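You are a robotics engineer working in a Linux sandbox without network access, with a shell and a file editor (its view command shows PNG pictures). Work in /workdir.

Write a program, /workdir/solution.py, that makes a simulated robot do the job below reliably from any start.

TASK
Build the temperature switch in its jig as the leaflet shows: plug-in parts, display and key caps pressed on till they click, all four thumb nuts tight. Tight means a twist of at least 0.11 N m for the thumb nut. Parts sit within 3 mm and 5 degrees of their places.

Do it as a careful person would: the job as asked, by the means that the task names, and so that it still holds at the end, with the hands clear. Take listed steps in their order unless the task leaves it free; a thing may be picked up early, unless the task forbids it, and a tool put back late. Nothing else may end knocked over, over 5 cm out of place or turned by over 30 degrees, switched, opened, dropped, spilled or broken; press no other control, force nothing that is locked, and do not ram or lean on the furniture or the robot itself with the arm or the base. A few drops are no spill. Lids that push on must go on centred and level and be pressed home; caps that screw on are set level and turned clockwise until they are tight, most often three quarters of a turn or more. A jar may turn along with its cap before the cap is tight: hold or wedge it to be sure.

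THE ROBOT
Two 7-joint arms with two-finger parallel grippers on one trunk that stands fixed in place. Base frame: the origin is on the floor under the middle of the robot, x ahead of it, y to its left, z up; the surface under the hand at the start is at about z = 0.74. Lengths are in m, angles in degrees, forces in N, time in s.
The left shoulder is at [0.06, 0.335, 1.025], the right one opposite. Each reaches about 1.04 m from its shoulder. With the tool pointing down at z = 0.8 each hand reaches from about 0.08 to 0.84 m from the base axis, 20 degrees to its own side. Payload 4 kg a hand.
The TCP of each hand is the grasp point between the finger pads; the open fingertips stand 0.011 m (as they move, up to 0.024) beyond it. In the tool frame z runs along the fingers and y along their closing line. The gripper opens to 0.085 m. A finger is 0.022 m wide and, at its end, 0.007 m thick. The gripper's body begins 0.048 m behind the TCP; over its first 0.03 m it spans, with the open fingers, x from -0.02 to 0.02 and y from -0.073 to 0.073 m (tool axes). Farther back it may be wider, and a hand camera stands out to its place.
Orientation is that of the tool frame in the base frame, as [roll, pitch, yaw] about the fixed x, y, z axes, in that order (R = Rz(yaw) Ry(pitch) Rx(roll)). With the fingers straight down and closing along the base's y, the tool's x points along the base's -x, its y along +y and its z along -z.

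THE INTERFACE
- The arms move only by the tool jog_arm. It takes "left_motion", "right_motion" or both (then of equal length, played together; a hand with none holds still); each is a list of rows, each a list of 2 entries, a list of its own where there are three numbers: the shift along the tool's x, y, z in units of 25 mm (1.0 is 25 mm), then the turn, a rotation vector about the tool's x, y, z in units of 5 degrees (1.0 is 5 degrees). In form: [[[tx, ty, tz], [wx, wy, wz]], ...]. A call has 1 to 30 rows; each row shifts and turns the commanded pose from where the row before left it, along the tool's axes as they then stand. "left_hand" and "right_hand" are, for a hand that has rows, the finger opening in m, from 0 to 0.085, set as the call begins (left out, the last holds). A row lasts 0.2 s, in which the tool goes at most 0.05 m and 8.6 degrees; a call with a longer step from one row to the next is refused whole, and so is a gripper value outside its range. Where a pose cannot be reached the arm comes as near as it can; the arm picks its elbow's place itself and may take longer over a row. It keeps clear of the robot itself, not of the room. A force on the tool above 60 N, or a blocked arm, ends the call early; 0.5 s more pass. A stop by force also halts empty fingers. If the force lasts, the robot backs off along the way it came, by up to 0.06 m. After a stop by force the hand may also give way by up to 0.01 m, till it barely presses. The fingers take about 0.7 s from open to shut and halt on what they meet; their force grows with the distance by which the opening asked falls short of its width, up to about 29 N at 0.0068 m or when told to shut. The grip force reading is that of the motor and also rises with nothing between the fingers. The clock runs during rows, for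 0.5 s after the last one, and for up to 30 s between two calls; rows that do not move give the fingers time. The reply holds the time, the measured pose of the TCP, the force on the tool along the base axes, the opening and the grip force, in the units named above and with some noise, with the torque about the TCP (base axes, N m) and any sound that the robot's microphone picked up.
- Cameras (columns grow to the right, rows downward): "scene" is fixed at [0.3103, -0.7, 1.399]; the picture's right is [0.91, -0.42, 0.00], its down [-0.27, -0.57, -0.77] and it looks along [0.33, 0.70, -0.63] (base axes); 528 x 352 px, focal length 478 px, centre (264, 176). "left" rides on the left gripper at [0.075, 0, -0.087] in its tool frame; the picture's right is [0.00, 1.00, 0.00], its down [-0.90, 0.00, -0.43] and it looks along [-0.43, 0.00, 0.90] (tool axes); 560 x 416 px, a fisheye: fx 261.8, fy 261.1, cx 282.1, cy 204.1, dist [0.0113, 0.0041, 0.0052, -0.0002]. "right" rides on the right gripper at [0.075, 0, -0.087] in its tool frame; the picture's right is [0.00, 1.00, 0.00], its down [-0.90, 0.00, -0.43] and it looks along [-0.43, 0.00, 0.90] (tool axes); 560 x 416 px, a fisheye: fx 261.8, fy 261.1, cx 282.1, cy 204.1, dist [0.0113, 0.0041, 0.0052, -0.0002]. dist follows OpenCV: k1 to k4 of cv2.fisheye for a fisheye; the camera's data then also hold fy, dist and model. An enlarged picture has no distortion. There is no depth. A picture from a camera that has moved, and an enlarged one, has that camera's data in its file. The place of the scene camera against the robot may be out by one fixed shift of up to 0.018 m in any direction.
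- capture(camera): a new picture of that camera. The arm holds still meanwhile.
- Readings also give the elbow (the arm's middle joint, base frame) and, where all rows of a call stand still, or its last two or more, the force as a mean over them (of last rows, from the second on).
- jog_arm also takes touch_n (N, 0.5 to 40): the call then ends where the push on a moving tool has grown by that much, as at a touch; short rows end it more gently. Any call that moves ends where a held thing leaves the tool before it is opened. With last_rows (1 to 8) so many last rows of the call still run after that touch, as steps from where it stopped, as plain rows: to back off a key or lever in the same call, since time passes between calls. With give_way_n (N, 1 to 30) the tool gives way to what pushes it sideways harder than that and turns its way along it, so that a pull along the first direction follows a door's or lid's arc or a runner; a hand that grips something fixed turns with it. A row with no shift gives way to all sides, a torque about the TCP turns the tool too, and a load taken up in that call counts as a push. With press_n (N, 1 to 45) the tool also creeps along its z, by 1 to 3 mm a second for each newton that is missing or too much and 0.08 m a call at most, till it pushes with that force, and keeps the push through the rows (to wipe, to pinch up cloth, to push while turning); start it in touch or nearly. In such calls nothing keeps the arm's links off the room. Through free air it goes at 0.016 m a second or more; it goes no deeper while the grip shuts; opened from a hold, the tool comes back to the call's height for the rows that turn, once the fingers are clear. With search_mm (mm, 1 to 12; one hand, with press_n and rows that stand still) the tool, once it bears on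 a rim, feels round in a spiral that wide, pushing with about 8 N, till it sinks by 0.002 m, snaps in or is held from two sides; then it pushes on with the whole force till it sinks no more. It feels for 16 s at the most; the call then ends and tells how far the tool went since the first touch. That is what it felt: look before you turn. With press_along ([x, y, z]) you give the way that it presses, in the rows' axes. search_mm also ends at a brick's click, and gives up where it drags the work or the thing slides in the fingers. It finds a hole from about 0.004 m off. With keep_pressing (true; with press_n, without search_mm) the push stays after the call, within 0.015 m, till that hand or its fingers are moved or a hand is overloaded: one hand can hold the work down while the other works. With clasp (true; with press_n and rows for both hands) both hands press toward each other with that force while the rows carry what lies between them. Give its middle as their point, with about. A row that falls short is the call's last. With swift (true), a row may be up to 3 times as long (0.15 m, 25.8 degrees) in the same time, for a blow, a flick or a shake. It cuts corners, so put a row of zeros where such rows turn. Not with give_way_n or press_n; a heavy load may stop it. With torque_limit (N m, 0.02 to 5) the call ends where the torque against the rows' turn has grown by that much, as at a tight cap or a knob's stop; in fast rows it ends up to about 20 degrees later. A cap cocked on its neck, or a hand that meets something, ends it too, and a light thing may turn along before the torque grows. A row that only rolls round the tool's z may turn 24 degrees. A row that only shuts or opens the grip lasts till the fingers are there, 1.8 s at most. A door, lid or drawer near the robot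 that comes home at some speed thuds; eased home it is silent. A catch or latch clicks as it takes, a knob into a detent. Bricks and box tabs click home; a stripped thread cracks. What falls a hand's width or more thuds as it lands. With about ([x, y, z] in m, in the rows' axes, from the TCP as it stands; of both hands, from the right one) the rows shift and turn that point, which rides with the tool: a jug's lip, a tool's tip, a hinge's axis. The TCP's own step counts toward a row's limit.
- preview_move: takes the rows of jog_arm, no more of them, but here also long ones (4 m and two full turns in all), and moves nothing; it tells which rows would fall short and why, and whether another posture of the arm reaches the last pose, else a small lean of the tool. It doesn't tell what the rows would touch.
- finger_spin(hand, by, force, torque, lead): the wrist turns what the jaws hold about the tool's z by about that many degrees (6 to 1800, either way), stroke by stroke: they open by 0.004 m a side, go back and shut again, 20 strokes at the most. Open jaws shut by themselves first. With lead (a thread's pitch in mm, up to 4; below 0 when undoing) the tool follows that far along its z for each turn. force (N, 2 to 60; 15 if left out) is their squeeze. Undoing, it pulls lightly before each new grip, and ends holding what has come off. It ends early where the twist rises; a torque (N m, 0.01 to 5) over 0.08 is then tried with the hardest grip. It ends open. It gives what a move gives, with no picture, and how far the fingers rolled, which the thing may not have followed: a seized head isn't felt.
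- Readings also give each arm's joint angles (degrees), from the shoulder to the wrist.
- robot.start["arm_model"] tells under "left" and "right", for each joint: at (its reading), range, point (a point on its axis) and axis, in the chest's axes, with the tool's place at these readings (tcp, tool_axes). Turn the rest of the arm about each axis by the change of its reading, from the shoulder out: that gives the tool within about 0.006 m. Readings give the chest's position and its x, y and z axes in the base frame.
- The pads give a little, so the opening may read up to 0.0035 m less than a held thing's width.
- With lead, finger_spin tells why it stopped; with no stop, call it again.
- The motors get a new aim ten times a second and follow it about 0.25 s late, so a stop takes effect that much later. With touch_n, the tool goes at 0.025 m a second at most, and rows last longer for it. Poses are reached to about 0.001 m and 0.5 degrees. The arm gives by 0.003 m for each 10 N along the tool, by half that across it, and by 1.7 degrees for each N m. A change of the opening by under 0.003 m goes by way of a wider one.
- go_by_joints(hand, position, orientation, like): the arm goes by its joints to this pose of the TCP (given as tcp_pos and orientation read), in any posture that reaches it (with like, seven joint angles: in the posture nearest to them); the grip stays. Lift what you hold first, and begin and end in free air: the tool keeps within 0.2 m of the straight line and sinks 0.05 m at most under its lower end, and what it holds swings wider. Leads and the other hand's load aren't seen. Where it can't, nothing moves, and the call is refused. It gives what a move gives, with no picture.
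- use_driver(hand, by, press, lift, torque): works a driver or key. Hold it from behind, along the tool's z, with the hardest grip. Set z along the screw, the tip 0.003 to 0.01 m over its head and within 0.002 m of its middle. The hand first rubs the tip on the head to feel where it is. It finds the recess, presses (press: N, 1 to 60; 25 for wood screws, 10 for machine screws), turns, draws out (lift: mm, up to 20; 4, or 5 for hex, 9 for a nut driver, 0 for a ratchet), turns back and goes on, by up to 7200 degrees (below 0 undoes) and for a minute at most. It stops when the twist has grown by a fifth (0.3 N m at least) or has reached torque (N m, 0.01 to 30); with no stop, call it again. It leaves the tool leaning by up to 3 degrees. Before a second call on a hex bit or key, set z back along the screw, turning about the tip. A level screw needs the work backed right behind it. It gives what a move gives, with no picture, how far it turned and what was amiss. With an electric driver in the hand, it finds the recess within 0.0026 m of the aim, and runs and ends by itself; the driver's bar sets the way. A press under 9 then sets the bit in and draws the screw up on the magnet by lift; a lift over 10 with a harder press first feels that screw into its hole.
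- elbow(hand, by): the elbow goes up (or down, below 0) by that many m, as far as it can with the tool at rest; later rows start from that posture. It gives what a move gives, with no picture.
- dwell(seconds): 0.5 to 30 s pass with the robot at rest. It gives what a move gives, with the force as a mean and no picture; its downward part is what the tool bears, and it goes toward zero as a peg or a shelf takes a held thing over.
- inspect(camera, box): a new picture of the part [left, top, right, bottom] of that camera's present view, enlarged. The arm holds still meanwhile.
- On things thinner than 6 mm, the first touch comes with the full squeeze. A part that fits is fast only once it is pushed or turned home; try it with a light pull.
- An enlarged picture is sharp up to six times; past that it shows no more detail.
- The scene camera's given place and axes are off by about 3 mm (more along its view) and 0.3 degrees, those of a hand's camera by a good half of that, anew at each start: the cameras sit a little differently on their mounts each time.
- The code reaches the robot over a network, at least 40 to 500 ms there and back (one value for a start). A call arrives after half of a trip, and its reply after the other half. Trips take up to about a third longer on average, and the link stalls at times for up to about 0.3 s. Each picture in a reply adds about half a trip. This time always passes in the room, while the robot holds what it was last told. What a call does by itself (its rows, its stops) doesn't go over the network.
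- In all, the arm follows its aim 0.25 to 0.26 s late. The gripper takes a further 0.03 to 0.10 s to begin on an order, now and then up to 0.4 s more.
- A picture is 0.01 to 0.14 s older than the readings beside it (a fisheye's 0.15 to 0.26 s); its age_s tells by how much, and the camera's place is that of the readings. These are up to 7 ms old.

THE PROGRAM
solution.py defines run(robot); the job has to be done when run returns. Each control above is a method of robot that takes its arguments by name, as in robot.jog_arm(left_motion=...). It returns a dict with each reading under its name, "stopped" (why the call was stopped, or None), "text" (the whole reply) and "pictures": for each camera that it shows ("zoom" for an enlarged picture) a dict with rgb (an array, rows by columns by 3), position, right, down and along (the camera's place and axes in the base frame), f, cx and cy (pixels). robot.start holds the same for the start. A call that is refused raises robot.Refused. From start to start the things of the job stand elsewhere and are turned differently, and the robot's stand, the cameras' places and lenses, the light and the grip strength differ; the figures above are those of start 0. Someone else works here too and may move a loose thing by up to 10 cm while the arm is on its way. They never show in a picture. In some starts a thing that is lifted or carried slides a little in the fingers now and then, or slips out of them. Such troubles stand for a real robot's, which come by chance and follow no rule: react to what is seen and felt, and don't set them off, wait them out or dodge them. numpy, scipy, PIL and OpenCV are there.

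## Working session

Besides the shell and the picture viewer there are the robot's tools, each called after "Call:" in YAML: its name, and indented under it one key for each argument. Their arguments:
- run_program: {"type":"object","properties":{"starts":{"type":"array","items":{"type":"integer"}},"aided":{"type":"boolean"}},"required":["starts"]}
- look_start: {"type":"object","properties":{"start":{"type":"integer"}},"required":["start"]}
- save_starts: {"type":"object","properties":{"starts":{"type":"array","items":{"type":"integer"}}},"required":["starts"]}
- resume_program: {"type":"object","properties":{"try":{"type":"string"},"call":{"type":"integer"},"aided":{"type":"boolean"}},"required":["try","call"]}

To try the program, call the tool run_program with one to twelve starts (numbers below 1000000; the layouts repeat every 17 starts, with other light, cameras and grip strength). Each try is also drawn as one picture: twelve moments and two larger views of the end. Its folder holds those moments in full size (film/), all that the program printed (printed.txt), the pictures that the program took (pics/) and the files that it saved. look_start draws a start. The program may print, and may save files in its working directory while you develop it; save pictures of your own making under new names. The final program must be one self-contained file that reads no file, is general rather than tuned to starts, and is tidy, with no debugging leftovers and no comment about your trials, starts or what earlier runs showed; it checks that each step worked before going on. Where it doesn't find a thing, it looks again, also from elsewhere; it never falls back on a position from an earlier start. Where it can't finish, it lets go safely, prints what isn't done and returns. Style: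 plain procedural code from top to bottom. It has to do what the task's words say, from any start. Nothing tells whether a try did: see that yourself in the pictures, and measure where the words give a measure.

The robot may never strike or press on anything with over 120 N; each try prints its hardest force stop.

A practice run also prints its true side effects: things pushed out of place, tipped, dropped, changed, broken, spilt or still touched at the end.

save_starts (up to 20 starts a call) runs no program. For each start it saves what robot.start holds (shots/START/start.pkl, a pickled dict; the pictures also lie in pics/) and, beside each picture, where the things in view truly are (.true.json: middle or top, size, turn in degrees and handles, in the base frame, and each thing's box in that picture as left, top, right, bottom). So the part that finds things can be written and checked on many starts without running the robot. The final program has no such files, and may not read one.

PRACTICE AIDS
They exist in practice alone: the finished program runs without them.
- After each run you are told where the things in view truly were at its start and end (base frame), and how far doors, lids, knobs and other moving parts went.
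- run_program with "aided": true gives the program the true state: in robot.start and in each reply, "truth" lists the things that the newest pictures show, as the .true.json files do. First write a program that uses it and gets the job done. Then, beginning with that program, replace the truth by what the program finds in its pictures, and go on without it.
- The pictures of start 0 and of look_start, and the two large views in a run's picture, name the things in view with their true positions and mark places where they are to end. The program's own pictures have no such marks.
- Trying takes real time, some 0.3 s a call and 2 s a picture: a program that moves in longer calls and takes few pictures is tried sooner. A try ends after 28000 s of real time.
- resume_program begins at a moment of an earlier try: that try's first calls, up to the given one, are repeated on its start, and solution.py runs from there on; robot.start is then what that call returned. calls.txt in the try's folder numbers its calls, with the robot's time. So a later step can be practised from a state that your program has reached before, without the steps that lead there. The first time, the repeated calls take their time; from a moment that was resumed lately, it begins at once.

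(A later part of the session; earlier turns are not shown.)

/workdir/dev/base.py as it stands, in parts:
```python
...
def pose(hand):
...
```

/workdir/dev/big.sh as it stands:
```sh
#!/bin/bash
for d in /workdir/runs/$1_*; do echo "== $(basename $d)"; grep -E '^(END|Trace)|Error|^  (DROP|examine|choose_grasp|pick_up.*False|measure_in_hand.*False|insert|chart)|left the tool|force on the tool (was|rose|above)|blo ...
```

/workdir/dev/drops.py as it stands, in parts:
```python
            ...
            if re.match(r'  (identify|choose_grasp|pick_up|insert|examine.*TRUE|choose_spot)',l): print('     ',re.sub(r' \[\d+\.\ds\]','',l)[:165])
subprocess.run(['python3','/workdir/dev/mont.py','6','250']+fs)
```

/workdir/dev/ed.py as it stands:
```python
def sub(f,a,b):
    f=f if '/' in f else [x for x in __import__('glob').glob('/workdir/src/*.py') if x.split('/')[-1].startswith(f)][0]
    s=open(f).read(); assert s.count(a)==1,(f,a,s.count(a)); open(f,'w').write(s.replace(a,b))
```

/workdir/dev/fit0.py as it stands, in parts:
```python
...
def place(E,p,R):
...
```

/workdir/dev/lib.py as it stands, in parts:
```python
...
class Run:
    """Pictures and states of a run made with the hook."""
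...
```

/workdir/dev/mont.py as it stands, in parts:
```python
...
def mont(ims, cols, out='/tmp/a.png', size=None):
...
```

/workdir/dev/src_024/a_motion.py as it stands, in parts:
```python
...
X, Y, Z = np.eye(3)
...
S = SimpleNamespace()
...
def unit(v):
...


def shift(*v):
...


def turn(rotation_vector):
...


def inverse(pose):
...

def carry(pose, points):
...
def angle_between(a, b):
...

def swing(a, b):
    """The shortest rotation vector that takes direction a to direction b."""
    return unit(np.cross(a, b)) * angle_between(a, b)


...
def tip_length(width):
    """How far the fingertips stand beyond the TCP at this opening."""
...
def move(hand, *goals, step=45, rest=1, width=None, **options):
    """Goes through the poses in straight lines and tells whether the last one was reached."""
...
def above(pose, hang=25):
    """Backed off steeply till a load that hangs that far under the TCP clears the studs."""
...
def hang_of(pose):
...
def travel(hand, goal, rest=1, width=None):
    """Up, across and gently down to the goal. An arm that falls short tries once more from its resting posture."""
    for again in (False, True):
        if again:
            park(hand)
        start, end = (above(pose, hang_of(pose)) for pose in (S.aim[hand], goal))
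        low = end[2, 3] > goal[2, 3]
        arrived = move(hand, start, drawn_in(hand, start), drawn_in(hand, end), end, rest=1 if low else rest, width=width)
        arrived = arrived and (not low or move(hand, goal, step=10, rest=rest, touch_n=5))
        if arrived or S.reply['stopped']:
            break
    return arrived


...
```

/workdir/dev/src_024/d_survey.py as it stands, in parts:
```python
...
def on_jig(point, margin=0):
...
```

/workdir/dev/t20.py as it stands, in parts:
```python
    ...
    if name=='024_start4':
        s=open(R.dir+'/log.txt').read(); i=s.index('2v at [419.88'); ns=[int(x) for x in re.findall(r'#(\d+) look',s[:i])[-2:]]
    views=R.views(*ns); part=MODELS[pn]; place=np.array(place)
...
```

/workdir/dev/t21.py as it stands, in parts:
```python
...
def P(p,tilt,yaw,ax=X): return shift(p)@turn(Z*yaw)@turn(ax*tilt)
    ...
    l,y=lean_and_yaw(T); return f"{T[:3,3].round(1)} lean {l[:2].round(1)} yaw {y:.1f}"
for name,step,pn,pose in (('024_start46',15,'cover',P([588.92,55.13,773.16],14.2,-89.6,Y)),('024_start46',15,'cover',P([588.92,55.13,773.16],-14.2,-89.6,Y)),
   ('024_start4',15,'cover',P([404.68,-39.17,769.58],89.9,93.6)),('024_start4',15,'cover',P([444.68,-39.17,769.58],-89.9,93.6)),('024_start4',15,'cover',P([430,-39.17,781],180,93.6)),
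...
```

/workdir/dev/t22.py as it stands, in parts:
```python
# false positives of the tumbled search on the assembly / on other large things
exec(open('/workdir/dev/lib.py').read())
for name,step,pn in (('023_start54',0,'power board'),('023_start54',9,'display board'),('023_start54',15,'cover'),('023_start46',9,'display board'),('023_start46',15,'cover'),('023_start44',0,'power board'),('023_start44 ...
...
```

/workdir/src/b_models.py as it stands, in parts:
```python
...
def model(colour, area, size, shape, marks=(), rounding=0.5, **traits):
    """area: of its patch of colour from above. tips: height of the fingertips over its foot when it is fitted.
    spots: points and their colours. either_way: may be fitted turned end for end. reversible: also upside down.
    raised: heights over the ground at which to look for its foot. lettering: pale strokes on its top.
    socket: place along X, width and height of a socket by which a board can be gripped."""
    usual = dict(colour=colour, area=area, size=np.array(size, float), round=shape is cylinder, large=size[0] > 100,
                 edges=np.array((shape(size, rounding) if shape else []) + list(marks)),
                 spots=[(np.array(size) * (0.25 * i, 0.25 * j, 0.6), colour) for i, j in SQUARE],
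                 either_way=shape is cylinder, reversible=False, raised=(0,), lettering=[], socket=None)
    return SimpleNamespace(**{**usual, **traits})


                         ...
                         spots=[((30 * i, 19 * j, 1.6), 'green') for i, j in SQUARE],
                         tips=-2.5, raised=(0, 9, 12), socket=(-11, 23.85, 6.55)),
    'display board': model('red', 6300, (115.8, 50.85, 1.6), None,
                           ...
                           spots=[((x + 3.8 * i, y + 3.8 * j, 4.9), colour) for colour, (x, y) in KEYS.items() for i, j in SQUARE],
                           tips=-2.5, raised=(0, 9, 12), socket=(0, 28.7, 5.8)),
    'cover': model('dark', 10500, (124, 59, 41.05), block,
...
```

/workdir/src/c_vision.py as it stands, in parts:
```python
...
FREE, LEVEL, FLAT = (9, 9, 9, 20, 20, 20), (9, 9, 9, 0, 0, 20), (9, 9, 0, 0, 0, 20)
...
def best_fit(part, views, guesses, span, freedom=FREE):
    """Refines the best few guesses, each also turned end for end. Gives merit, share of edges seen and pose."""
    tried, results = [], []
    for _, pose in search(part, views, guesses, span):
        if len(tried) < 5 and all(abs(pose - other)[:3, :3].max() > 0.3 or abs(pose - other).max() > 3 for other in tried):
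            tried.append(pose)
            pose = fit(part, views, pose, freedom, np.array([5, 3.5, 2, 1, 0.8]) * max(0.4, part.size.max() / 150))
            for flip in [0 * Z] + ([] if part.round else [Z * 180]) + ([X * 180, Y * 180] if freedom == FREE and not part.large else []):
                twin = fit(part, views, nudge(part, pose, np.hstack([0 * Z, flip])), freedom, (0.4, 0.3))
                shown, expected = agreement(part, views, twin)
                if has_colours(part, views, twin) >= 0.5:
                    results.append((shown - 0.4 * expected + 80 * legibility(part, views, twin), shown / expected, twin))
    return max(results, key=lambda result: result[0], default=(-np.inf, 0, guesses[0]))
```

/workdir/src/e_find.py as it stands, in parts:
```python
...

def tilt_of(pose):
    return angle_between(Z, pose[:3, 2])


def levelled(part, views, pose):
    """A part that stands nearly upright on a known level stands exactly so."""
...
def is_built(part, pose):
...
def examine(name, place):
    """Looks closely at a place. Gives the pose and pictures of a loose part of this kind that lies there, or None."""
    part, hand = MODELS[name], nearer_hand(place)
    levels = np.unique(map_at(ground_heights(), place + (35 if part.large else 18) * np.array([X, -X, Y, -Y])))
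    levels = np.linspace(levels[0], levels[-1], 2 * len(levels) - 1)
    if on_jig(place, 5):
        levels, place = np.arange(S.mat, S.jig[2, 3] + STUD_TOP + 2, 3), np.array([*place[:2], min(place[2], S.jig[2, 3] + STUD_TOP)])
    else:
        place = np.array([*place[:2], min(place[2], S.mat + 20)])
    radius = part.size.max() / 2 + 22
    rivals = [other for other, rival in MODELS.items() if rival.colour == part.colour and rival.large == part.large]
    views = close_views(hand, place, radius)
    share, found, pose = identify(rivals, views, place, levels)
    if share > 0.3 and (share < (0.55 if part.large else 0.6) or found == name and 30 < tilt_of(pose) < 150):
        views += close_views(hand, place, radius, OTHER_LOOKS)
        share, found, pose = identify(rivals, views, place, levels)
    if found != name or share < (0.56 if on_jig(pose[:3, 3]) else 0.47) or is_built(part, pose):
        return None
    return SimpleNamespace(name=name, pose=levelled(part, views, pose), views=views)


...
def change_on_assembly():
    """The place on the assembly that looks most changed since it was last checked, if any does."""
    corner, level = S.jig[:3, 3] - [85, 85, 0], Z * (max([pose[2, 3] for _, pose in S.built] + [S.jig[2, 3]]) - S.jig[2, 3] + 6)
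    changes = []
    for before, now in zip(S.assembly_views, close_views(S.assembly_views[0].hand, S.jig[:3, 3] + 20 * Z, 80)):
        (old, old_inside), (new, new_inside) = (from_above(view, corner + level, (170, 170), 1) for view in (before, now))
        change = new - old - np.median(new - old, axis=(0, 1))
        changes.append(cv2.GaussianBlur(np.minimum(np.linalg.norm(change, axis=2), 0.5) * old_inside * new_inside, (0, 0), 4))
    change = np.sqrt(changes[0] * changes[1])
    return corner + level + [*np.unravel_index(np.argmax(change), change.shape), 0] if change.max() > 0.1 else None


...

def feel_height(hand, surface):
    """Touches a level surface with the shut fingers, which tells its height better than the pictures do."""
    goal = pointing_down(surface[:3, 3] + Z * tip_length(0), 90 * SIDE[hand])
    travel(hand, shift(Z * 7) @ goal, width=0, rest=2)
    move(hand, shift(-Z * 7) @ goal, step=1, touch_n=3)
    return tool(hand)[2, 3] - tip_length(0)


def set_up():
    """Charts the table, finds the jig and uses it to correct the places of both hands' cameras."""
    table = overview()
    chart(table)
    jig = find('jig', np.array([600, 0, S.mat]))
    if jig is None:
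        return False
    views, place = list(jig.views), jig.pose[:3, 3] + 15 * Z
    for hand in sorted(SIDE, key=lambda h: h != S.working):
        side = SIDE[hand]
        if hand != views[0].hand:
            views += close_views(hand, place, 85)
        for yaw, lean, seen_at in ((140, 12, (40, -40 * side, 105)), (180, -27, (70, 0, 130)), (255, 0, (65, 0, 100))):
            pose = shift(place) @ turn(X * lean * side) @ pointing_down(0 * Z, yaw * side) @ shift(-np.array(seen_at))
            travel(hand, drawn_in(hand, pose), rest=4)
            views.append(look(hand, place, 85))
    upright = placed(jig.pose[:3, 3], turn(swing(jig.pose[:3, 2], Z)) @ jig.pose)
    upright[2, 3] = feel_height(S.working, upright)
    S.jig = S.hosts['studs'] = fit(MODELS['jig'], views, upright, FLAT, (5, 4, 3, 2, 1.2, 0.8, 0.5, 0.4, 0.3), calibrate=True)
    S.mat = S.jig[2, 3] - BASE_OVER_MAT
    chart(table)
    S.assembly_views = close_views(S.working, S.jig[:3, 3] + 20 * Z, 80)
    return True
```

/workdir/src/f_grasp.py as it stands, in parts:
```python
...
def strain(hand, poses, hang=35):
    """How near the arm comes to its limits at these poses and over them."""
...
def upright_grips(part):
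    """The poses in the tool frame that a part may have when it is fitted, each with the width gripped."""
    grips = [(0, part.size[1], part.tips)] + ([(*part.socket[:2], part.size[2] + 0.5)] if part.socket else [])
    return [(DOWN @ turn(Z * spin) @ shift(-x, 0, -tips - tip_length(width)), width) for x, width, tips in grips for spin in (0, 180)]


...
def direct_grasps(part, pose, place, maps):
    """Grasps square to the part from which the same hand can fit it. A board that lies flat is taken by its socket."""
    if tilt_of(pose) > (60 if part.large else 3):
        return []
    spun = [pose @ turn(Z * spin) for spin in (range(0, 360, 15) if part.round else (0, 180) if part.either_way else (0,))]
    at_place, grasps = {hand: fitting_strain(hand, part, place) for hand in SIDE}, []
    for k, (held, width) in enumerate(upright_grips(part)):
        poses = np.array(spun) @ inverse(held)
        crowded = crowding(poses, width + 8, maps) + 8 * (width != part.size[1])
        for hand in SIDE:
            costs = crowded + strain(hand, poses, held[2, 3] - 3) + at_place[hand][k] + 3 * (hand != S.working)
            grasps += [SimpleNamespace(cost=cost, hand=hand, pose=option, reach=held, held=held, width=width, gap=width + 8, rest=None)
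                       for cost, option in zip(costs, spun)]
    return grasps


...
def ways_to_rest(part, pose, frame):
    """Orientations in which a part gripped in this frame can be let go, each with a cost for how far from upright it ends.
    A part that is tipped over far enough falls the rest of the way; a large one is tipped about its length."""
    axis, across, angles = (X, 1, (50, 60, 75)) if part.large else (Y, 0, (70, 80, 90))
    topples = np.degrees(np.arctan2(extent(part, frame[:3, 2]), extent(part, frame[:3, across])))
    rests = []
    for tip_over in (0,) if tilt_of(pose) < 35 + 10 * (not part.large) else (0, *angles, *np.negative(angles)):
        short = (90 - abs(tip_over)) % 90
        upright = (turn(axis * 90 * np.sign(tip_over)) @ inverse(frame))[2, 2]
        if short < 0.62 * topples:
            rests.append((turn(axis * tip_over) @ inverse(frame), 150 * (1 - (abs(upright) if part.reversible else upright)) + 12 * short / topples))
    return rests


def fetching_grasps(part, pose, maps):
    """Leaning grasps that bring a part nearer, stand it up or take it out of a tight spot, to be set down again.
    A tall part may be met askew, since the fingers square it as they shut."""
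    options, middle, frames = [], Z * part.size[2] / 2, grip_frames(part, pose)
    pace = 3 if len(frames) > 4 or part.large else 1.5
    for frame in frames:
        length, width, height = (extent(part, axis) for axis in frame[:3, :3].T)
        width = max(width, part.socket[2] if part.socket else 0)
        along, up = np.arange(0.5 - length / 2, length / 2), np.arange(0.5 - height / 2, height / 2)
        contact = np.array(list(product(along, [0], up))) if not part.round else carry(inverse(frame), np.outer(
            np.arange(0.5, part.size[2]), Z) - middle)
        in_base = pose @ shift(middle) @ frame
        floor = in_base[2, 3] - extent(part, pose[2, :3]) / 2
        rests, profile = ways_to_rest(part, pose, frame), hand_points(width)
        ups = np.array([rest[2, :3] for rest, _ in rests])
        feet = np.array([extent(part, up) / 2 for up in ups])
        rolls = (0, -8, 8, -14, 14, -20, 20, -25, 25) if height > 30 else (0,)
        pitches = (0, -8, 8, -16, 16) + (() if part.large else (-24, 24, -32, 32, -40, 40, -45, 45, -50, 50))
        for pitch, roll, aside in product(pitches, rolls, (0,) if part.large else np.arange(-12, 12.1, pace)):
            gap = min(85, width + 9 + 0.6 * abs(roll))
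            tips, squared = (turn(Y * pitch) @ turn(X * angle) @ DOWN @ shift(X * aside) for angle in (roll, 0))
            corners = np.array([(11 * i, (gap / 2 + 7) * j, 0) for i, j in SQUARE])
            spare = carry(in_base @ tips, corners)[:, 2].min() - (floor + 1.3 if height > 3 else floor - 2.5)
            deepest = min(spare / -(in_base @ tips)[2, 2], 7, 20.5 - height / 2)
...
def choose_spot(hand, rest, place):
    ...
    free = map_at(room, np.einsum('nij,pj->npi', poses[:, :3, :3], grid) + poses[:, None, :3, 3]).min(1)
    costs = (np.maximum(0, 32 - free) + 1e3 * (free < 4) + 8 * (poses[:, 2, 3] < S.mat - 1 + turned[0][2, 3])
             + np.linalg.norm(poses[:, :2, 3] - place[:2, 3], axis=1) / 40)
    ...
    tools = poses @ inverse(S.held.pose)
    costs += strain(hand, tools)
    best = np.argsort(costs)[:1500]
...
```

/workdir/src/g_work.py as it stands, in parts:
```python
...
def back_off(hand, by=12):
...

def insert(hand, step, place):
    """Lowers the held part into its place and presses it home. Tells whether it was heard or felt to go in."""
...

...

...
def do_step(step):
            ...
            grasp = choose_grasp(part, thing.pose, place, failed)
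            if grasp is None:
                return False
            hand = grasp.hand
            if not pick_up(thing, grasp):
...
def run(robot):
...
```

Call:
resume_program:
  try: "023_start44"
  call: 277
  aided: true

```text
start 44: the program ran to its end; ended at 1193 s after 191 calls; force stops 0; side effects: none; picture: runs/028_start44/film.png
truly, at the start (base frame, m): power board middle [0.58, 0.08, 0.763], turned -90.0 degrees; board pillar middle [0.706, -0.311, 0.762], turned 65.0 degrees; board pillar middle [0.647, -0.126, 0.762], turned -32.0 degrees; board pillar middle [0.547, 0.0, 0.762], turned -18.0 degrees; board pillar middle [0.616, -0.4, 0.762], turned 119.0 degrees; display board middle [0.664, 0.08, 0.765], turned -90.0 degrees; case cover middle [0.755, 0.08, 0.771], turned -90.0 degrees; plug-in relay middle [0.662, 0.276, 0.759], turned 141.0 degrees; blade fuse middle [0.51, 0.107, 0.76], turned -135.0 degrees; buzzer middle [0.683, 0.19, 0.758], turned -177.0 degrees; output connector middle [0.517, -0.013, 0.759], turned 97.0 degrees; display module middle [0.765, -0.249, 0.757], turned 33.0 degrees; key cap middle [0.667, -0.063, 0.757], turned 160.0 degrees; key cap middle [0.569, -0.29, 0.757], turned 165.0 degrees; key cap middle [0.575, -0.26, 0.757], turned 152.0 degrees; key cap middle [0.504, -0.23, 0.757], turned -5.0 degrees
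truly, at the end (base frame, m): power board middle [0.591, -0.079, 0.765], turned -90.0 degrees; board pillar middle [0.61, -0.132, 0.775], turned -83.0 degrees; board pillar middle [0.569, -0.027, 0.775], turned -8.0 degrees; board pillar middle [0.569, -0.132, 0.775], turned -171.0 degrees; display board middle [0.695, -0.324, 0.756], turned 120.0 degrees; case cover middle [0.755, 0.08, 0.771], turned -90.0 degrees; plug-in relay middle [0.591, -0.044, 0.772], turned -90.0 degrees; blade fuse middle [0.591, -0.068, 0.773], turned -90.0 degrees; buzzer middle [0.591, -0.09, 0.771], turned 72.0 degrees; output connector middle [0.59, -0.114, 0.772], turned 90.0 degrees; display module middle [0.765, -0.249, 0.757], turned 33.0 degrees; key cap middle [0.667, -0.063, 0.757], turned 160.0 degrees; key cap middle [0.569, -0.29, 0.757], turned 165.0 degrees; key cap middle [0.575, -0.26, 0.757], turned 152.0 degrees; key cap middle [0.504, -0.23, 0.757], turned -5.0 degrees; thumb nut middle [0.707, -0.429, 0.756], turned -18.0 degrees
failed display board
```

```bash
cd /workdir; for r in 026 027 028; do W=120 dev/big.sh $r; done
```

```text
== 026_start44
 ex [664.16 79.87 760.05] tilt 0.0 yaw -89.9 T [-0.2, 0.1, 4.1], -90.0, 0)]
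 g left cost 0.9 direct gap 59 w 50.9 [664.16 79.87 778.18] lean [-0. -0.] yaw 90.1
 DROP display board [-4.89 2.23]
 ex [587. -78.74 802.43] tilt 0.0 yaw -90.3 T [-0.0, 0.7, 4.8], -90.0, 0)]
 g right cost 0.9 direct gap 59 w 50.9 [587. -78.74 820.55] lean [ 0. -0.] yaw -90.3
 DROP display board [ 30.01 -32.26]
 ex NONE
 chart
 ex NONE
 chart
 ex NONE
 chart
 ex NONE
 ex NONE
 ex NONE
 chart
 ex NONE
 ex NONE
 chart
 ex NONE
 ex NONE
 ex NONE
 ex [ 623.58 -114.19 774.33] tilt 65.0 yaw -90.6 T [3.7, 0.2, 1.3], -91.0, 65)]
 g right cost 56.4 FETCH up [ 0. -0.64 0.77] gap 20 w 5.8 [ 615.59 -105.37 804.06] lean [-16.3 -16.1] yaw -95.2
 ex [ 427.05 -124.05 739.8 ] tilt 0.0 yaw 85.0 T [-0.1, 0.1, 4.4], 85.0, 0)]
 g right cost 11.6 direct gap 37 w 28.7 [ 427.05 -124.05 765.36] lean [0. 0.] yaw -95.0
 DROP display board [-77.29 -20.58]
 ex [ 513.86 -100.36 750.8 ] tilt 0.0 yaw -90.1 T [0.1, 0.4, 4.4], -90.0, 0)]
 g right cost 108.5 direct gap 37 w 28.7 [ 513.86 -100.36 776.36] lean [-0. 0.] yaw -90.1
 DROP display board [ 4.61 19.24]
 ex [595.94 -59.78 794.3 ] tilt 15.1 yaw -90.2 T [0.1, -1.0, 3.9], -90.0, 15)]
 g right cost 1.0 direct gap 59 w 50.9 [595.79 -64.5 811.8 ] lean [15.1 -0.5] yaw -90.3
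 DROP display board [ 2.95 39.08]
 ex [593.64 -54.29 793.55] tilt 19.6 yaw -89.8 T [-0.6, -0.4, 3.7], -90.0, 20)]
 g right cost 1.0 direct gap 59 w 50.9 [593.5 -60.35 810.63] lean [19.6 -0.4] yaw -89.8
 insert True clicked False err [-0.77 -0.22 -0.2 ]
END 9 display board True
== 027_start44
 ex [664.27 79.73 760.09] tilt 0.0 yaw -89.8 T [-0.3, 0.3, 4.1], -90.0, 0)]
 g left cost 0.9 direct gap 59 w 50.9 [664.27 79.73 778.21] lean [0. 0.] yaw 90.2
 DROP display board [32.41 70.8 ]
 ex [635.28 -9.7 757.86] tilt 15.6 yaw -72.5 T [1.5, 0.6, 3.4], -73.0, 15)]
 g NONE
END 9 display board False
== 028_start44
 ex [664.28 79.74 760.1 ] tilt 0.0 yaw -89.8 T [-0.3, 0.3, 4.1], -90.0, 0)]
 g left cost 0.9 direct gap 59 w 50.9 [664.28 79.74 778.23] lean [0. 0.] yaw 90.2
 DROP display board [ 9.01 19.64]
 ex [577.21 -65.56 781.28] tilt 40.8 yaw -120.8 T [-2.7, 0.5, 3.1], -121.0, 41)]
 g right cost 9.2 direct gap 37 w 28.7 [560.87 -62.11 800.63] lean [ -8.4 -39.9] yaw -126.2
 DROP display board [7.34 6.98]
 ex [584.23 -72.64 785.7 ] tilt 24.5 yaw -106.8 T [-1.9, -0.3, 4.6], -107.0, 24)]
 g left cost 3.6 direct gap 59 w 50.9 [576.97 -74.56 802.19] lean [ 6.3 -23.7] yaw 70.7
 DROP display board [-8.85 18.53]
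 ex [600.4 -66.49 784.31] tilt 23.3 yaw -61.1 T [1.3, -0.4, 5.0], -61.0, 24)]
 g right cost 5.2 direct gap 59 w 50.9 [607.2 -68.73 800.96] lean [ 7.3 22.1] yaw -58.7
 DROP display board [-5.3 -4.21]
 ex [585.08 -85.37 802.43] tilt 0.0 yaw -90.1 T [-0.1, 0.4, 4.8], -90.0, 0)]
 g right cost 0.9 direct gap 59 w 50.9 [585.08 -85.37 820.55] lean [ 0. -0.] yaw -90.1
 DROP display board [-19.82 -15.34]
 ex [531.9 -97.2 759.66] tilt 179.3 yaw 89.1 T [0.1, 0.2, -2.9], -91.0, 180)]
 g right cost 562.9 FETCH up [ 0. 0. -1.] gap 60 w 50.9 [531.67 -97.28 779.11] lean [ 0.2 -0.7] yaw -90.9
 pick_up False share 0.78 
 ex [535.41 -96.14 759.65] tilt 179.9 yaw 90.0 T [-0.4, 0.1, -2.8], -90.0, 180)]
 g left cost 662.0 FETCH up [ 0. 0. -1.] gap 60 w 50.9 [535.43 -96.16 779.13] lean [0.1 0. ] yaw 90.0
 pick_up False share 0.81 
 ex [535.85 -96.12 759.58] tilt 179.8 yaw 90.0 T [0.2, 0.1, -2.8], -90.0, 180)]
 g right cost 719.1 FETCH up [ 0. 0. -1.] gap 60 w 50.9 [535.92 -96.14 779.09] lean [0.1 0.2] yaw -90.0
 pick_up False share 0.88 
 ex [533.05 -96.22 759.6 ] tilt 179.5 yaw 89.5 T [-0.1, 0.2, -2.8], -91.0, 180)]
 g right cost 611.5 FETCH up [ 0. 0. -1.] gap 60 w 50.9 [532.95 -90.58 778.35] lean [-16.1 -0.3] yaw -90.6
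 pick_up False share 0.74 
 ex [533.09 -96.28 759.8 ] tilt 179.7 yaw -90.6 T [-0.1, 0.3, -3.0], -91.0, 180)]
 g right cost 604.7 FETCH up [ 0. 0. -1.] gap 60 w 50.9 [ 532.95 -101.9 778.57] lean [16. -0.4] yaw -90.5
 pick_up False share 0.81 
 ex [533.12 -96.26 759.67] tilt 179.5 yaw 89.5 T [-0.1, 0.3, -2.9], -91.0, 180)]
 g right cost 602.7 FETCH up [ 0. 0. -1.] gap 60 w 50.9 [ 532.91 -101.89 778.52] lean [16. -0.6] yaw 89.5
 pick_up False share 0.66 
 ex [533.19 -96.25 759.56] tilt 179.9 yaw 89.4 T [-0.2, 0.2, -2.8], -91.0, 180)]
 g left cost 625.8 FETCH up [ 0. 0. -1.] gap 60 w 50.9 [533.23 -96.24 779.08] lean [-0. 0.1] yaw 89.4
 pick_up False share 0.78 
 ex [511.28 -94.66 759.51] tilt 179.6 yaw 89.8 T [-0.3, 0.7, -2.7], -90.0, 180)]
 g right cost 361.0 FETCH up [ 0. 0. -1.] gap 60 w 50.9 [511.17 -94.61 778.97] lean [-0.2 -0.3] yaw -90.2
 #452 t1149 r r9 {'touch_n': 5} [ 699.5 -320. 790.5] lean [-0.1 0.3] yaw 119.8 F[0.2, 0.3, 0.6] w0.1 j[68.6, -42.9] stop
 ex [ 694.39 -323.35 759.83] tilt 179.6 yaw 119.5 T [-0.4, 0.3, -3.0], 120.0, 180)]
 g right cost 359.2 FETCH up [ 0. 0. -1.] gap 60 w 50.9 [ 694.28 -323.43 779.39] lean [ 0.2 -0.3] yaw 119.5
 #465 t1182 r r8 [ 693.5 -323.1 785. ] lean [ 0.5 -0.1] yaw 119.7 F[-0.5, -0.2, 0.4] w0.1 j[67.9, -39.2] stopped in row 
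END 9 display board False
```

```bash
cd /workdir; grep -E "^  identify" runs/026_start44/log.txt | cut -c1-170 | sed -n 3,26p; cat > /tmp/v.py <<'E'
exec(open('/workdir/dev/lib.py').read())
import re,subprocess
fs=[]
for name,key in (('026_start44','DROP display board [ 30'),('027_start44','DROP'),('028_start44','DROP display board [-19')):
    R=Run(name); s=open(R.dir+'/log.txt').read(); i=s.index(key); ns=[int(x) for x in re.findall(r'#(\d+) look',s[i:])[:4]]; print(name,ns)
    fs+=[R.pics[k][0] for k in ns[:2]]
subprocess.run(['python3','/workdir/dev/mont.py','3','420']+[fs[i] for i in (0,2,4,1,3,5)])
E
python3 /tmp/v.py
```

```text
  identify [35.5s] ['display board'] 2v at [ 621.59 -113.49  802.95] -> display board 0.65 [ 623.71 -114.05  774.33] tilt 65.1 yaw -90.4
  identify [69.5s] ['display board'] 4v at [ 621.59 -113.49  802.95] -> display board 0.54 [ 623.03 -114.2   773.75] tilt 62.9 yaw -90.7
  identify [35.1s] ['display board'] 2v at [620.07 -71.26 769.4 ] -> display board 0.42 [596.82 -79.41 769.76] tilt 3.9 yaw -89.2
  identify [64.4s] ['display board'] 4v at [620.07 -71.26 769.4 ] -> display board 0.35 [599.69 -78.12 763.76] tilt 1.5 yaw -87.7
  identify [36.5s] ['display board'] 2v at [625.07 -79.26 769.4 ] -> display board 0.62 [ 623.83 -113.09  774.58] tilt 65.2 yaw -90.5
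  identify [66.2s] ['display board'] 4v at [625.07 -79.26 769.4 ] -> display board 0.42 [592.02 -79.57 762.45] tilt 1.2 yaw -90.6
  identify [3.3s] ['display board'] 2v at [759.46  85.05 759.8 ] -> display board 0.00 [759.46  85.05 750.8 ] tilt 0.0 yaw 0.0
  identify [3.1s] ['display board'] 2v at [789.29 417.03 759.8 ] -> display board 0.00 [789.29 417.03 739.8 ] tilt 0.0 yaw 0.0
  identify [32.1s] ['display board'] 2v at [620.07 -71.26 769.4 ] -> display board 0.40 [599.55 -77.44 779.5 ] tilt 4.6 yaw -89.8
  identify [65.9s] ['display board'] 4v at [620.07 -71.26 769.4 ] -> display board 0.42 [590.98 -79.8  766.17] tilt 11.3 yaw -90.2
  identify [2.8s] ['display board'] 2v at [763.48  82.08 759.8 ] -> display board 0.00 [763.48  82.08 750.8 ] tilt 0.0 yaw 0.0
  identify [31.1s] ['display board'] 2v at [620.07 -72.26 769.4 ] -> display board 0.42 [591.47 -79.99 767.96] tilt 10.5 yaw -89.3
  identify [62.8s] ['display board'] 4v at [620.07 -72.26 769.4 ] -> display board 0.42 [591.85 -79.24 761.91] tilt 1.0 yaw -90.4
  identify [2.6s] ['display board'] 2v at [575.85 526.68 759.8 ] -> display board 0.00 [575.85 526.68 739.8 ] tilt 0.0 yaw 0.0
  identify [2.8s] ['display board'] 2v at [759.88  77.45 759.8 ] -> display board 0.00 [759.88  77.45 750.8 ] tilt 0.0 yaw 0.0
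  identify [2.8s] ['display board'] 2v at [815.54 526.82 759.8 ] -> display board 0.00 [815.54 526.82 739.8 ] tilt 0.0 yaw 0.0
  identify [33.7s] ['display board'] 2v at [ 617.07 -113.26  769.4 ] -> display board 0.78 [ 625.21 -114.18  774.25] tilt 114.5 yaw -90.4
  identify [74.5s] ['display board'] 4v at [ 617.07 -113.26  769.4 ] -> display board 0.63 [ 623.58 -114.19  774.33] tilt 65.0 yaw -90.6
  identify [0.9s] ['display board'] 2v at [ 419.98 -121.04  757.92] -> display board 0.84 [ 427.   -124.07  739.26] tilt 0.1 yaw 84.9
  identify [2.0s] ['display board'] 2v at [ 513.36 -101.07  770.8 ] -> display board 0.88 [ 513.88 -100.37  750.74] tilt 0.6 yaw -90.1
  identify [12.8s] ['display board'] 2v at [595.1  -62.37 802.95] -> display board 0.74 [595.94 -59.78 794.3 ] tilt 15.1 yaw -90.2
  identify [13.1s] ['display board'] 2v at [592.77 -40.85 802.95] -> display board 0.72 [593.64 -54.29 793.55] tilt 19.6 yaw -89.8
026_start44 [311, 313, 315, 317]
027_start44 [296, 298]
028_start44 [364, 366, 369, 377]
```

View /tmp/a.png

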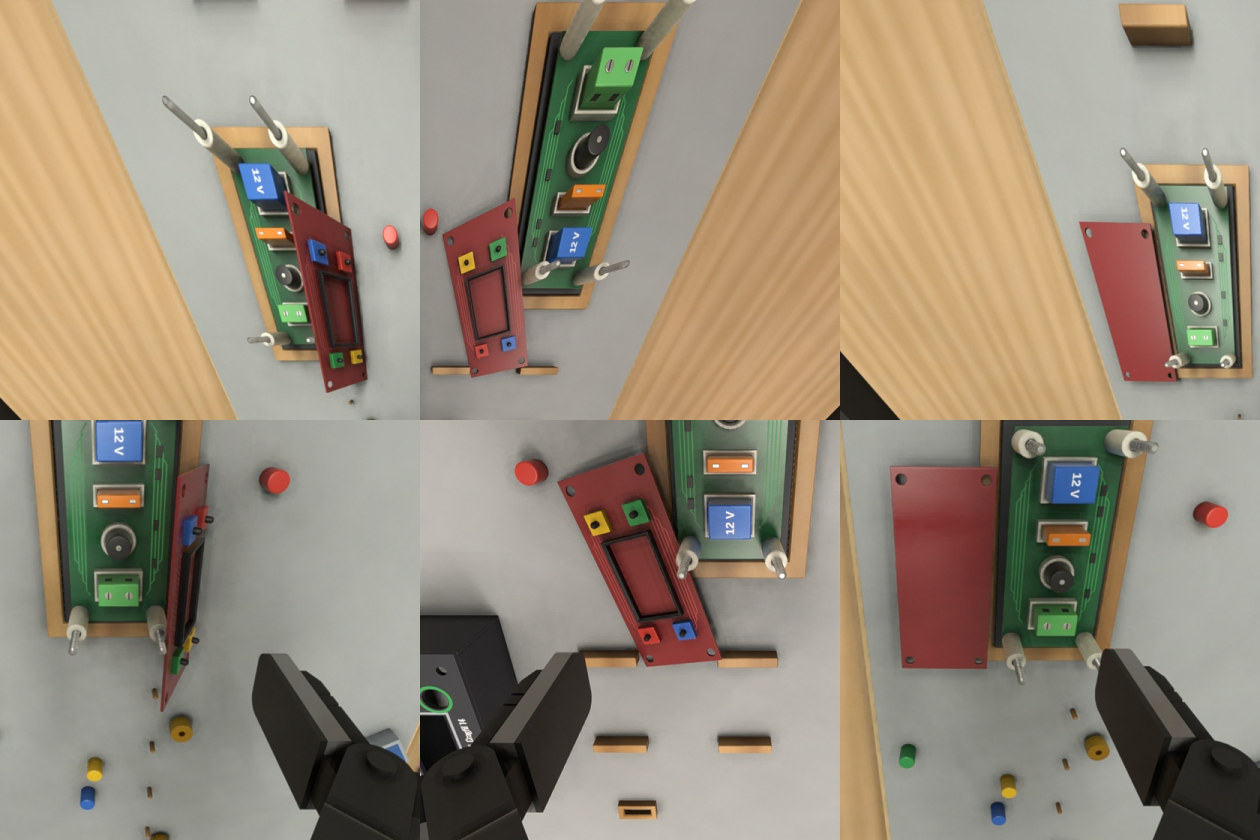

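```bash
cd /workdir; cat > /tmp/e.py <<'E'
exec(open('/workdir/dev/ed.py').read())
sub('b_','socket: place along X, width and height of a socket by which a board can be gripped.','socket: width and height of the sockets by which a board can be gripped, and places for that along X.')
sub('b_','socket=(-11, 23.85, 6.55)','socket=(23.85, 6.55, (-11, -20, -28, 28))')
sub('b_','socket=(0, 28.7, 5.8)','socket=(28.7, 5.8, (0, -8, 8, -16, 16))')
sub('f_','''    grips = [(0, part.size[1], part.tips)] + ([(*part.socket[:2], part.size[2] + 0.5)] if part.socket else [])
''','''    grips = [(x, part.size[1], part.tips) for x in ((0, -14, 14, -28, 28) if part.large else (0,))]
    if part.socket:
        grips += [(x, part.socket[0], part.size[2] + 0.5) for x in part.socket[2]]
''')
sub('f_','''+ 8 * (width != part.size[1])''','''+ 8 * (width != part.size[1]) + abs(held[0, 3])''')
sub('f_','part.socket[2] if part.socket else 0','part.socket[1] if part.socket else 0')
sub('f_','''    A part that is tipped over far enough falls the rest of the way; a large one is tipped about its length."""
''','''    A part that is tipped over far enough falls the rest of the way. A large one is tipped about its length,
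    but a board that lies on its face goes end over end."""
    if part.socket and frame[2, 2] < -0.9:
        return [(turn(Y * tip_over) @ inverse(frame), 40 - abs(tip_over) / 4) for tip_over in (105, -105, 120, -120)]
''')
sub('f_','''        pitches = (0, -8, 8, -16, 16) + (() if part.large else (-24, 24, -32, 32, -40, 40, -45, 45, -50, 50))
        for pitch, roll, aside in product(pitches, rolls, (0,) if part.large else np.arange(-12, 12.1, pace)):''',
'''        pitches = (0, -8, 8, -16, 16) + (() if height > 30 else (-24, 24, -32, 32, -40, 40, -45, 45, -50, 50))
        asides = range(-32, 33, 16) if part.socket else (0,) if part.large else np.arange(-12, 12.1, pace)
        for pitch, roll, aside in product(pitches, rolls, asides):''')
sub('f_','else floor - 2.5)','else floor - 3.5)')
sub('f_','costs = (np.maximum(0, 32 - free)','costs = (np.maximum(0, 32 + part.large * lift[2] - free)')
sub('f_','costs += strain(hand, tools)','costs += strain(hand, tools, max(35, hang_of(tools[0])))')
sub('a_','''        start, end = (above(pose, hang_of(pose)) for pose in (S.aim[hand], goal))''','''        start, end = above(S.aim[hand], max(hang_of(S.aim[hand]), hang_of(goal))), above(goal, hang_of(goal))''')
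sub('c_','''([X * 180, Y * 180] if freedom == FREE and not part.large else [])''','''([X * 180, Y * 180] if may_be_upturned else [])''')
sub('c_','''            for flip in [0 * Z]''','''            may_be_upturned = freedom == FREE and (not part.large or tilt_of(pose) > 30)
            for flip in [0 * Z]''')
sub('e_','''def tilt_of(pose):
    return angle_between(Z, pose[:3, 2])


''','')
sub('a_','''def swing(a, b):''','''def tilt_of(pose):
    return angle_between(Z, pose[:3, 2])


def swing(a, b):''')
sub('e_','(share < (0.55 if part.large else 0.6) or','(share < 0.6 or')
sub('e_','''    if found != name or share < (0.56 if on_jig(pose[:3, 3]) else 0.47) or is_built(part, pose):''','''    needed = 0.47 if not on_jig(pose[:3, 3]) else 0.5 if part.large else 0.56
    if found != name or share < needed or is_built(part, pose):''')
sub('e_','''    return corner + level + [*np.unravel_index(np.argmax(change), change.shape), 0] if change.max() > 0.1 else None''',
'''    _, labels = cv2.connectedComponents((change >= 0.6 * change.max()).astype(np.uint8))
    return corner + level + [*np.argwhere(labels == labels.flat[np.argmax(change)]).mean(0), 0] if change.max() > 0.1 else None''')
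sub('e_','''def feel_height(hand, surface):''','''def feel_height(hand, point):''')
sub('e_','surface[:3, 3] + Z * tip_length(0)','point + Z * tip_length(0)')
sub('e_','feel_height(S.working, upright)','feel_height(S.working, upright[:3, 3])')
sub('g_','''def insert(hand, step, place):''','''def slide_away(hand, point):
    """Draws a board that lies too near the assembly away from it, with the shut fingers on its top. Gives its new place."""
    way = 25 * S.jig[:3, :3] @ unit(carry(inverse(S.jig), point) * [0.3, 1, 0])
    feel_height(hand, point + 2 * Z)
    move(hand, shift(way) @ S.aim[hand], step=3, press_n=4)
    back_off(hand)
    return point + way


def insert(hand, step, place):''')
sub('g_','''            if grasp is None:
                return False
''','''            beside_jig = part.socket and abs(thing.pose[2, 2]) > 0.9 and on_jig(hint, 45) and not on_jig(hint, -5)
            if beside_jig and (grasp is None or grasp.cost > 200):
                hint = slide_away(hand, hint)
                continue
            if grasp is None:
                return False
''')
sub('/workdir/dev/t21.py',"for name,step,pn,pose in (","for name,step,pn,pose in (('027_start44',9,'display board',P([635.28,-9.7,757.86],15.6,-72.5)),('027_start44',9,'display board',P([635.28,-9.7,757.86],-15.6,-72.5)),('027_start44',9,'display board',P([531.9,-97.2,759.66],179.3,89.1)),('027_start44',9,'display board',P([506.9,-97.2,759.66],179.3,89.1)),('027_start44',9,'display board',P([694.39,-323.35,759.83],179.6,119.5)),('027_start44',9,'display board',P([623.58,-114.19,774.33],65,-90.6)),('027_start44',9,'display board',P([623.58,-114.19,774.33],-65,-90.6)),")
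E
python3 /tmp/e.py; python3 dev/t21.py | cut -c1-190
```

```text
027_start44 display board [635.28  -9.7  757.86] tilt 15.6 yaw -72.5 -> right 181 w28.7 gap37 [623.9   3.5 782.5] lean [  4.7 -14.9] yaw -72.5 rest None 0.1s
027_start44 display board [635.28  -9.7  757.86] tilt 15.6 yaw -72.5 -> left 305 w50.9 gap60 [639.2  -2.  779.5] lean [-20.    9.6] yaw 109.7 rest [0. 0. 1.] 0.1s
      spot [420.  -73.8 762.2] lean [-16.   0.] yaw 90.0 0 [0.24]
027_start44 display board [531.9  -97.2  759.66] tilt 179.3 yaw 89.1 -> right 88 w50.9 gap60 [ 530.7 -160.6  777.1] lean [45.  -1.3] yaw 89.4 rest [-0.87  0.    0.5 ] 0.1s
      spot [ 700.  -207.5  847.2] lean [75. -0.] yaw -90.0 0 [1.33]
027_start44 display board [506.9  -97.2  759.66] tilt 179.3 yaw 89.1 -> right 78 w50.9 gap60 [ 506.2 -128.   778. ] lean [32.  -1.1] yaw 89.3 rest [-0.87  0.    0.5 ] 0.1s
      spot [ 700.  -192.   818.5] lean [88. -0.] yaw -90.0 0 [1.82]
027_start44 display board [ 694.39 -323.35  759.83] tilt 179.6 yaw 119.5 -> right 74 w50.9 gap60 [ 711.4 -353.7  776.8] lean [7.2 3.6] yaw 119.5 rest [-0.97  0.    0.26] 0.1s
      spot [ 700.  -186.1  836. ] lean [97. -0.] yaw -90.0 0 [2.05]
027_start44 display board [ 623.58 -114.19  774.33] tilt 65.0 yaw -90.6 -> right 56 w5.8 gap23 [ 628.9 -114.2  806. ] lean [ 0.1 11. ] yaw -90.6 rest [0.   0.5  0.87] 1.9s
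      spot [600.  232.4 780.2] lean [60. -0.] yaw 180.0 0 [0.22]
027_start44 display board [ 623.58 -114.19  774.33] tilt 65.0 yaw -90.6 -> right 53 w5.8 gap15 [611.  -98.1 803.6] lean [ -0.3 -25. ] yaw -90.6 rest [ 0.   -0.5   0.87] 1.9s
      spot [552.3 224.1 780.2] lean [ 52. -30.] yaw -30.0 0 [0.55]
024_start46 cover [588.92  55.13 773.16] tilt 14.2 yaw -89.6 -> left 1 w59.0 gap67 [589.   44.6 814.6] lean [14.2  0.1] yaw 90.4 rest None 0.1s
024_start46 cover [588.92  55.13 773.16] tilt 14.2 yaw -89.6 -> left 1 w59.0 gap67 [588.8  65.6 814.6] lean [-14.2  -0.1] yaw 90.4 rest None 0.1s
024_start4 cover [404.68 -39.17 769.58] tilt 89.9 yaw 93.6 -> right 52 w41.0 gap50 [425.1 -37.9 800.7] lean [ 0.  -0.1] yaw -86.4 rest [0.   0.5  0.87] 0.4s
      spot [ 680.9 -300.9  798.9] lean [-42.4 -42.4] yaw -135.0 0 [0.55]
024_start4 cover [444.68 -39.17 769.58] tilt 89.9 yaw 93.6 -> right 52 w41.0 gap50 [424.2 -40.5 800.7] lean [-0.   0.1] yaw -86.4 rest [ 0.   -0.5   0.87] 0.4s
      spot [587.  274.  798.9] lean [58.  15.5] yaw -165.0 0 [0.09]
024_start4 cover [430.   -39.17 781.  ] tilt 180.0 yaw 93.6 -> right 231 w59.0 gap68 [430.  -39.2 782.3] lean [ 0. -0.] yaw -86.4 rest [ 0.   -0.97 -0.26] 0.2s
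      spot [600.  278.9 805.7] lean [75. -0.] yaw 180.0 15.5 [0.45]
024_start10 power board [590.67 -79.87 776.74] tilt 131.7 yaw 90.0 -> right 62 w6.5 gap31 [600.4 -79.9 806.8] lean [ 0.  16.7] yaw -90.0 rest [0.   0.5  0.87] 1.9s
      spot [566.2 216.1 780.2] lean [ 52. -30.] yaw -30.0 0 [0.57]
024_start10 power board [590.67 -79.87 776.74] tilt 131.7 yaw 90.0 -> left 49 w6.5 gap16 [568.9 -79.9 800. ] lean [ -0.  -41.7] yaw 90.0 rest [ 0.   -0.5   0.87] 1.9s
      spot [552.9 206.7 780.2] lean [-58.  -15.5] yaw -165.0 0 [0.48]
024_start10 power board [590.67 -79.87 776.74] tilt 48.0 yaw 90.0 -> left 49 w6.5 gap16 [569.9 -79.9 801. ] lean [ -0. -42.] yaw 90.0 rest [0.   0.5  0.87] 2.0s
      spot [ 392.9 -313.3  769.2] lean [-58.  -15.5] yaw 15.0 0 [0.56]
024_start10 power board [590.67 -79.87 776.74] tilt 48.0 yaw 90.0 -> left 23 w23.9 gap32 [571.3 -90.9 794.1] lean [ -0. -48.] yaw 90.0 rest None 0.1s
024_start13 display board [644.9   32.16 753.97] tilt 6.6 yaw -88.7 -> left 412 w50.9 gap60 [641.1  96.7 774. ] lean [-45.   -6.2] yaw 88.6 rest [0. 0. 1.] 0.2s
      spot [416.7  62.4 761.8] lean [-43.5  11.6] yaw 75.0 1.7 [1.17]
024_start13 display board [644.9   32.16 753.97] tilt 6.6 yaw -88.7 -> left 15 w28.7 gap37 [647.8  32.2 779.4] lean [-0.1  6.6] yaw 91.3 rest None 0.1s
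024_start49 display board [421.2  59.2 739.9] tilt 0.0 yaw -88.7 -> right 9 w28.7 gap37 [421.2  59.2 765.5] lean [ 0. -0.] yaw -88.7 rest None 0.1s
```

```bash
cd /workdir; ls; ls dev src runs | head -120; wc -l src/*.py
```

```text
dev
pics
runs
shots
solution.py
src
start0
dev:
__pycache__
base.py
big.sh
build.py
collect.py
dims.py
drops.py
e1.py
ed.py
ends.sh
exp.py
fit0.py
hook.py
inst.py
lib.py
mont.py
recal.py
show.sh
src_023
src_024
stat0.py
t1.py
t10.py
t11.py
t12.py
t2.py
t20.py
t21.py
t22.py
t3.py
t4.py
t5.py
t6.py
t7.py
t8.py
t9.py
truths.py

runs:
002_start0
003_start0
004_start0
005_start0
006_start8
007_start8
008_start8
009_start9
010_start8
011_start8
012_start8
013_start0
013_start3
013_start5
013_start6
013_start7
013_start9
014_start20
014_start22
014_start23
014_start24
015_start20
016_start8
017_start1
017_start10
017_start13
017_start25
018_start0
018_start3
018_start5
018_start6
019_start2
019_start3
019_start5
019_start7
020_start2
021_start11
021_start2
021_start4
021_start7
022_start34
022_start37
022_start39
022_start43
023_start35
023_start40
023_start44
023_start46
023_start48
023_start49
023_start50
023_start54
024_start1
024_start10
024_start13
024_start35
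024_start4
024_start46
024_start49
024_start8
025_start1
025_start10
025_start2
025_start3
025_start35
025_start5
026_start44
027_start44
028_start44

src:
a_motion.py
b_models.py
c_vision.py
d_survey.py
e_find.py
f_grasp.py
g_work.py
  235 src/a_motion.py
  145 src/b_models.py
  244 src/c_vision.py
  169 src/d_survey.py
  183 src/e_find.py
  195 src/f_grasp.py
  263 src/g_work.py
 1434 total
```

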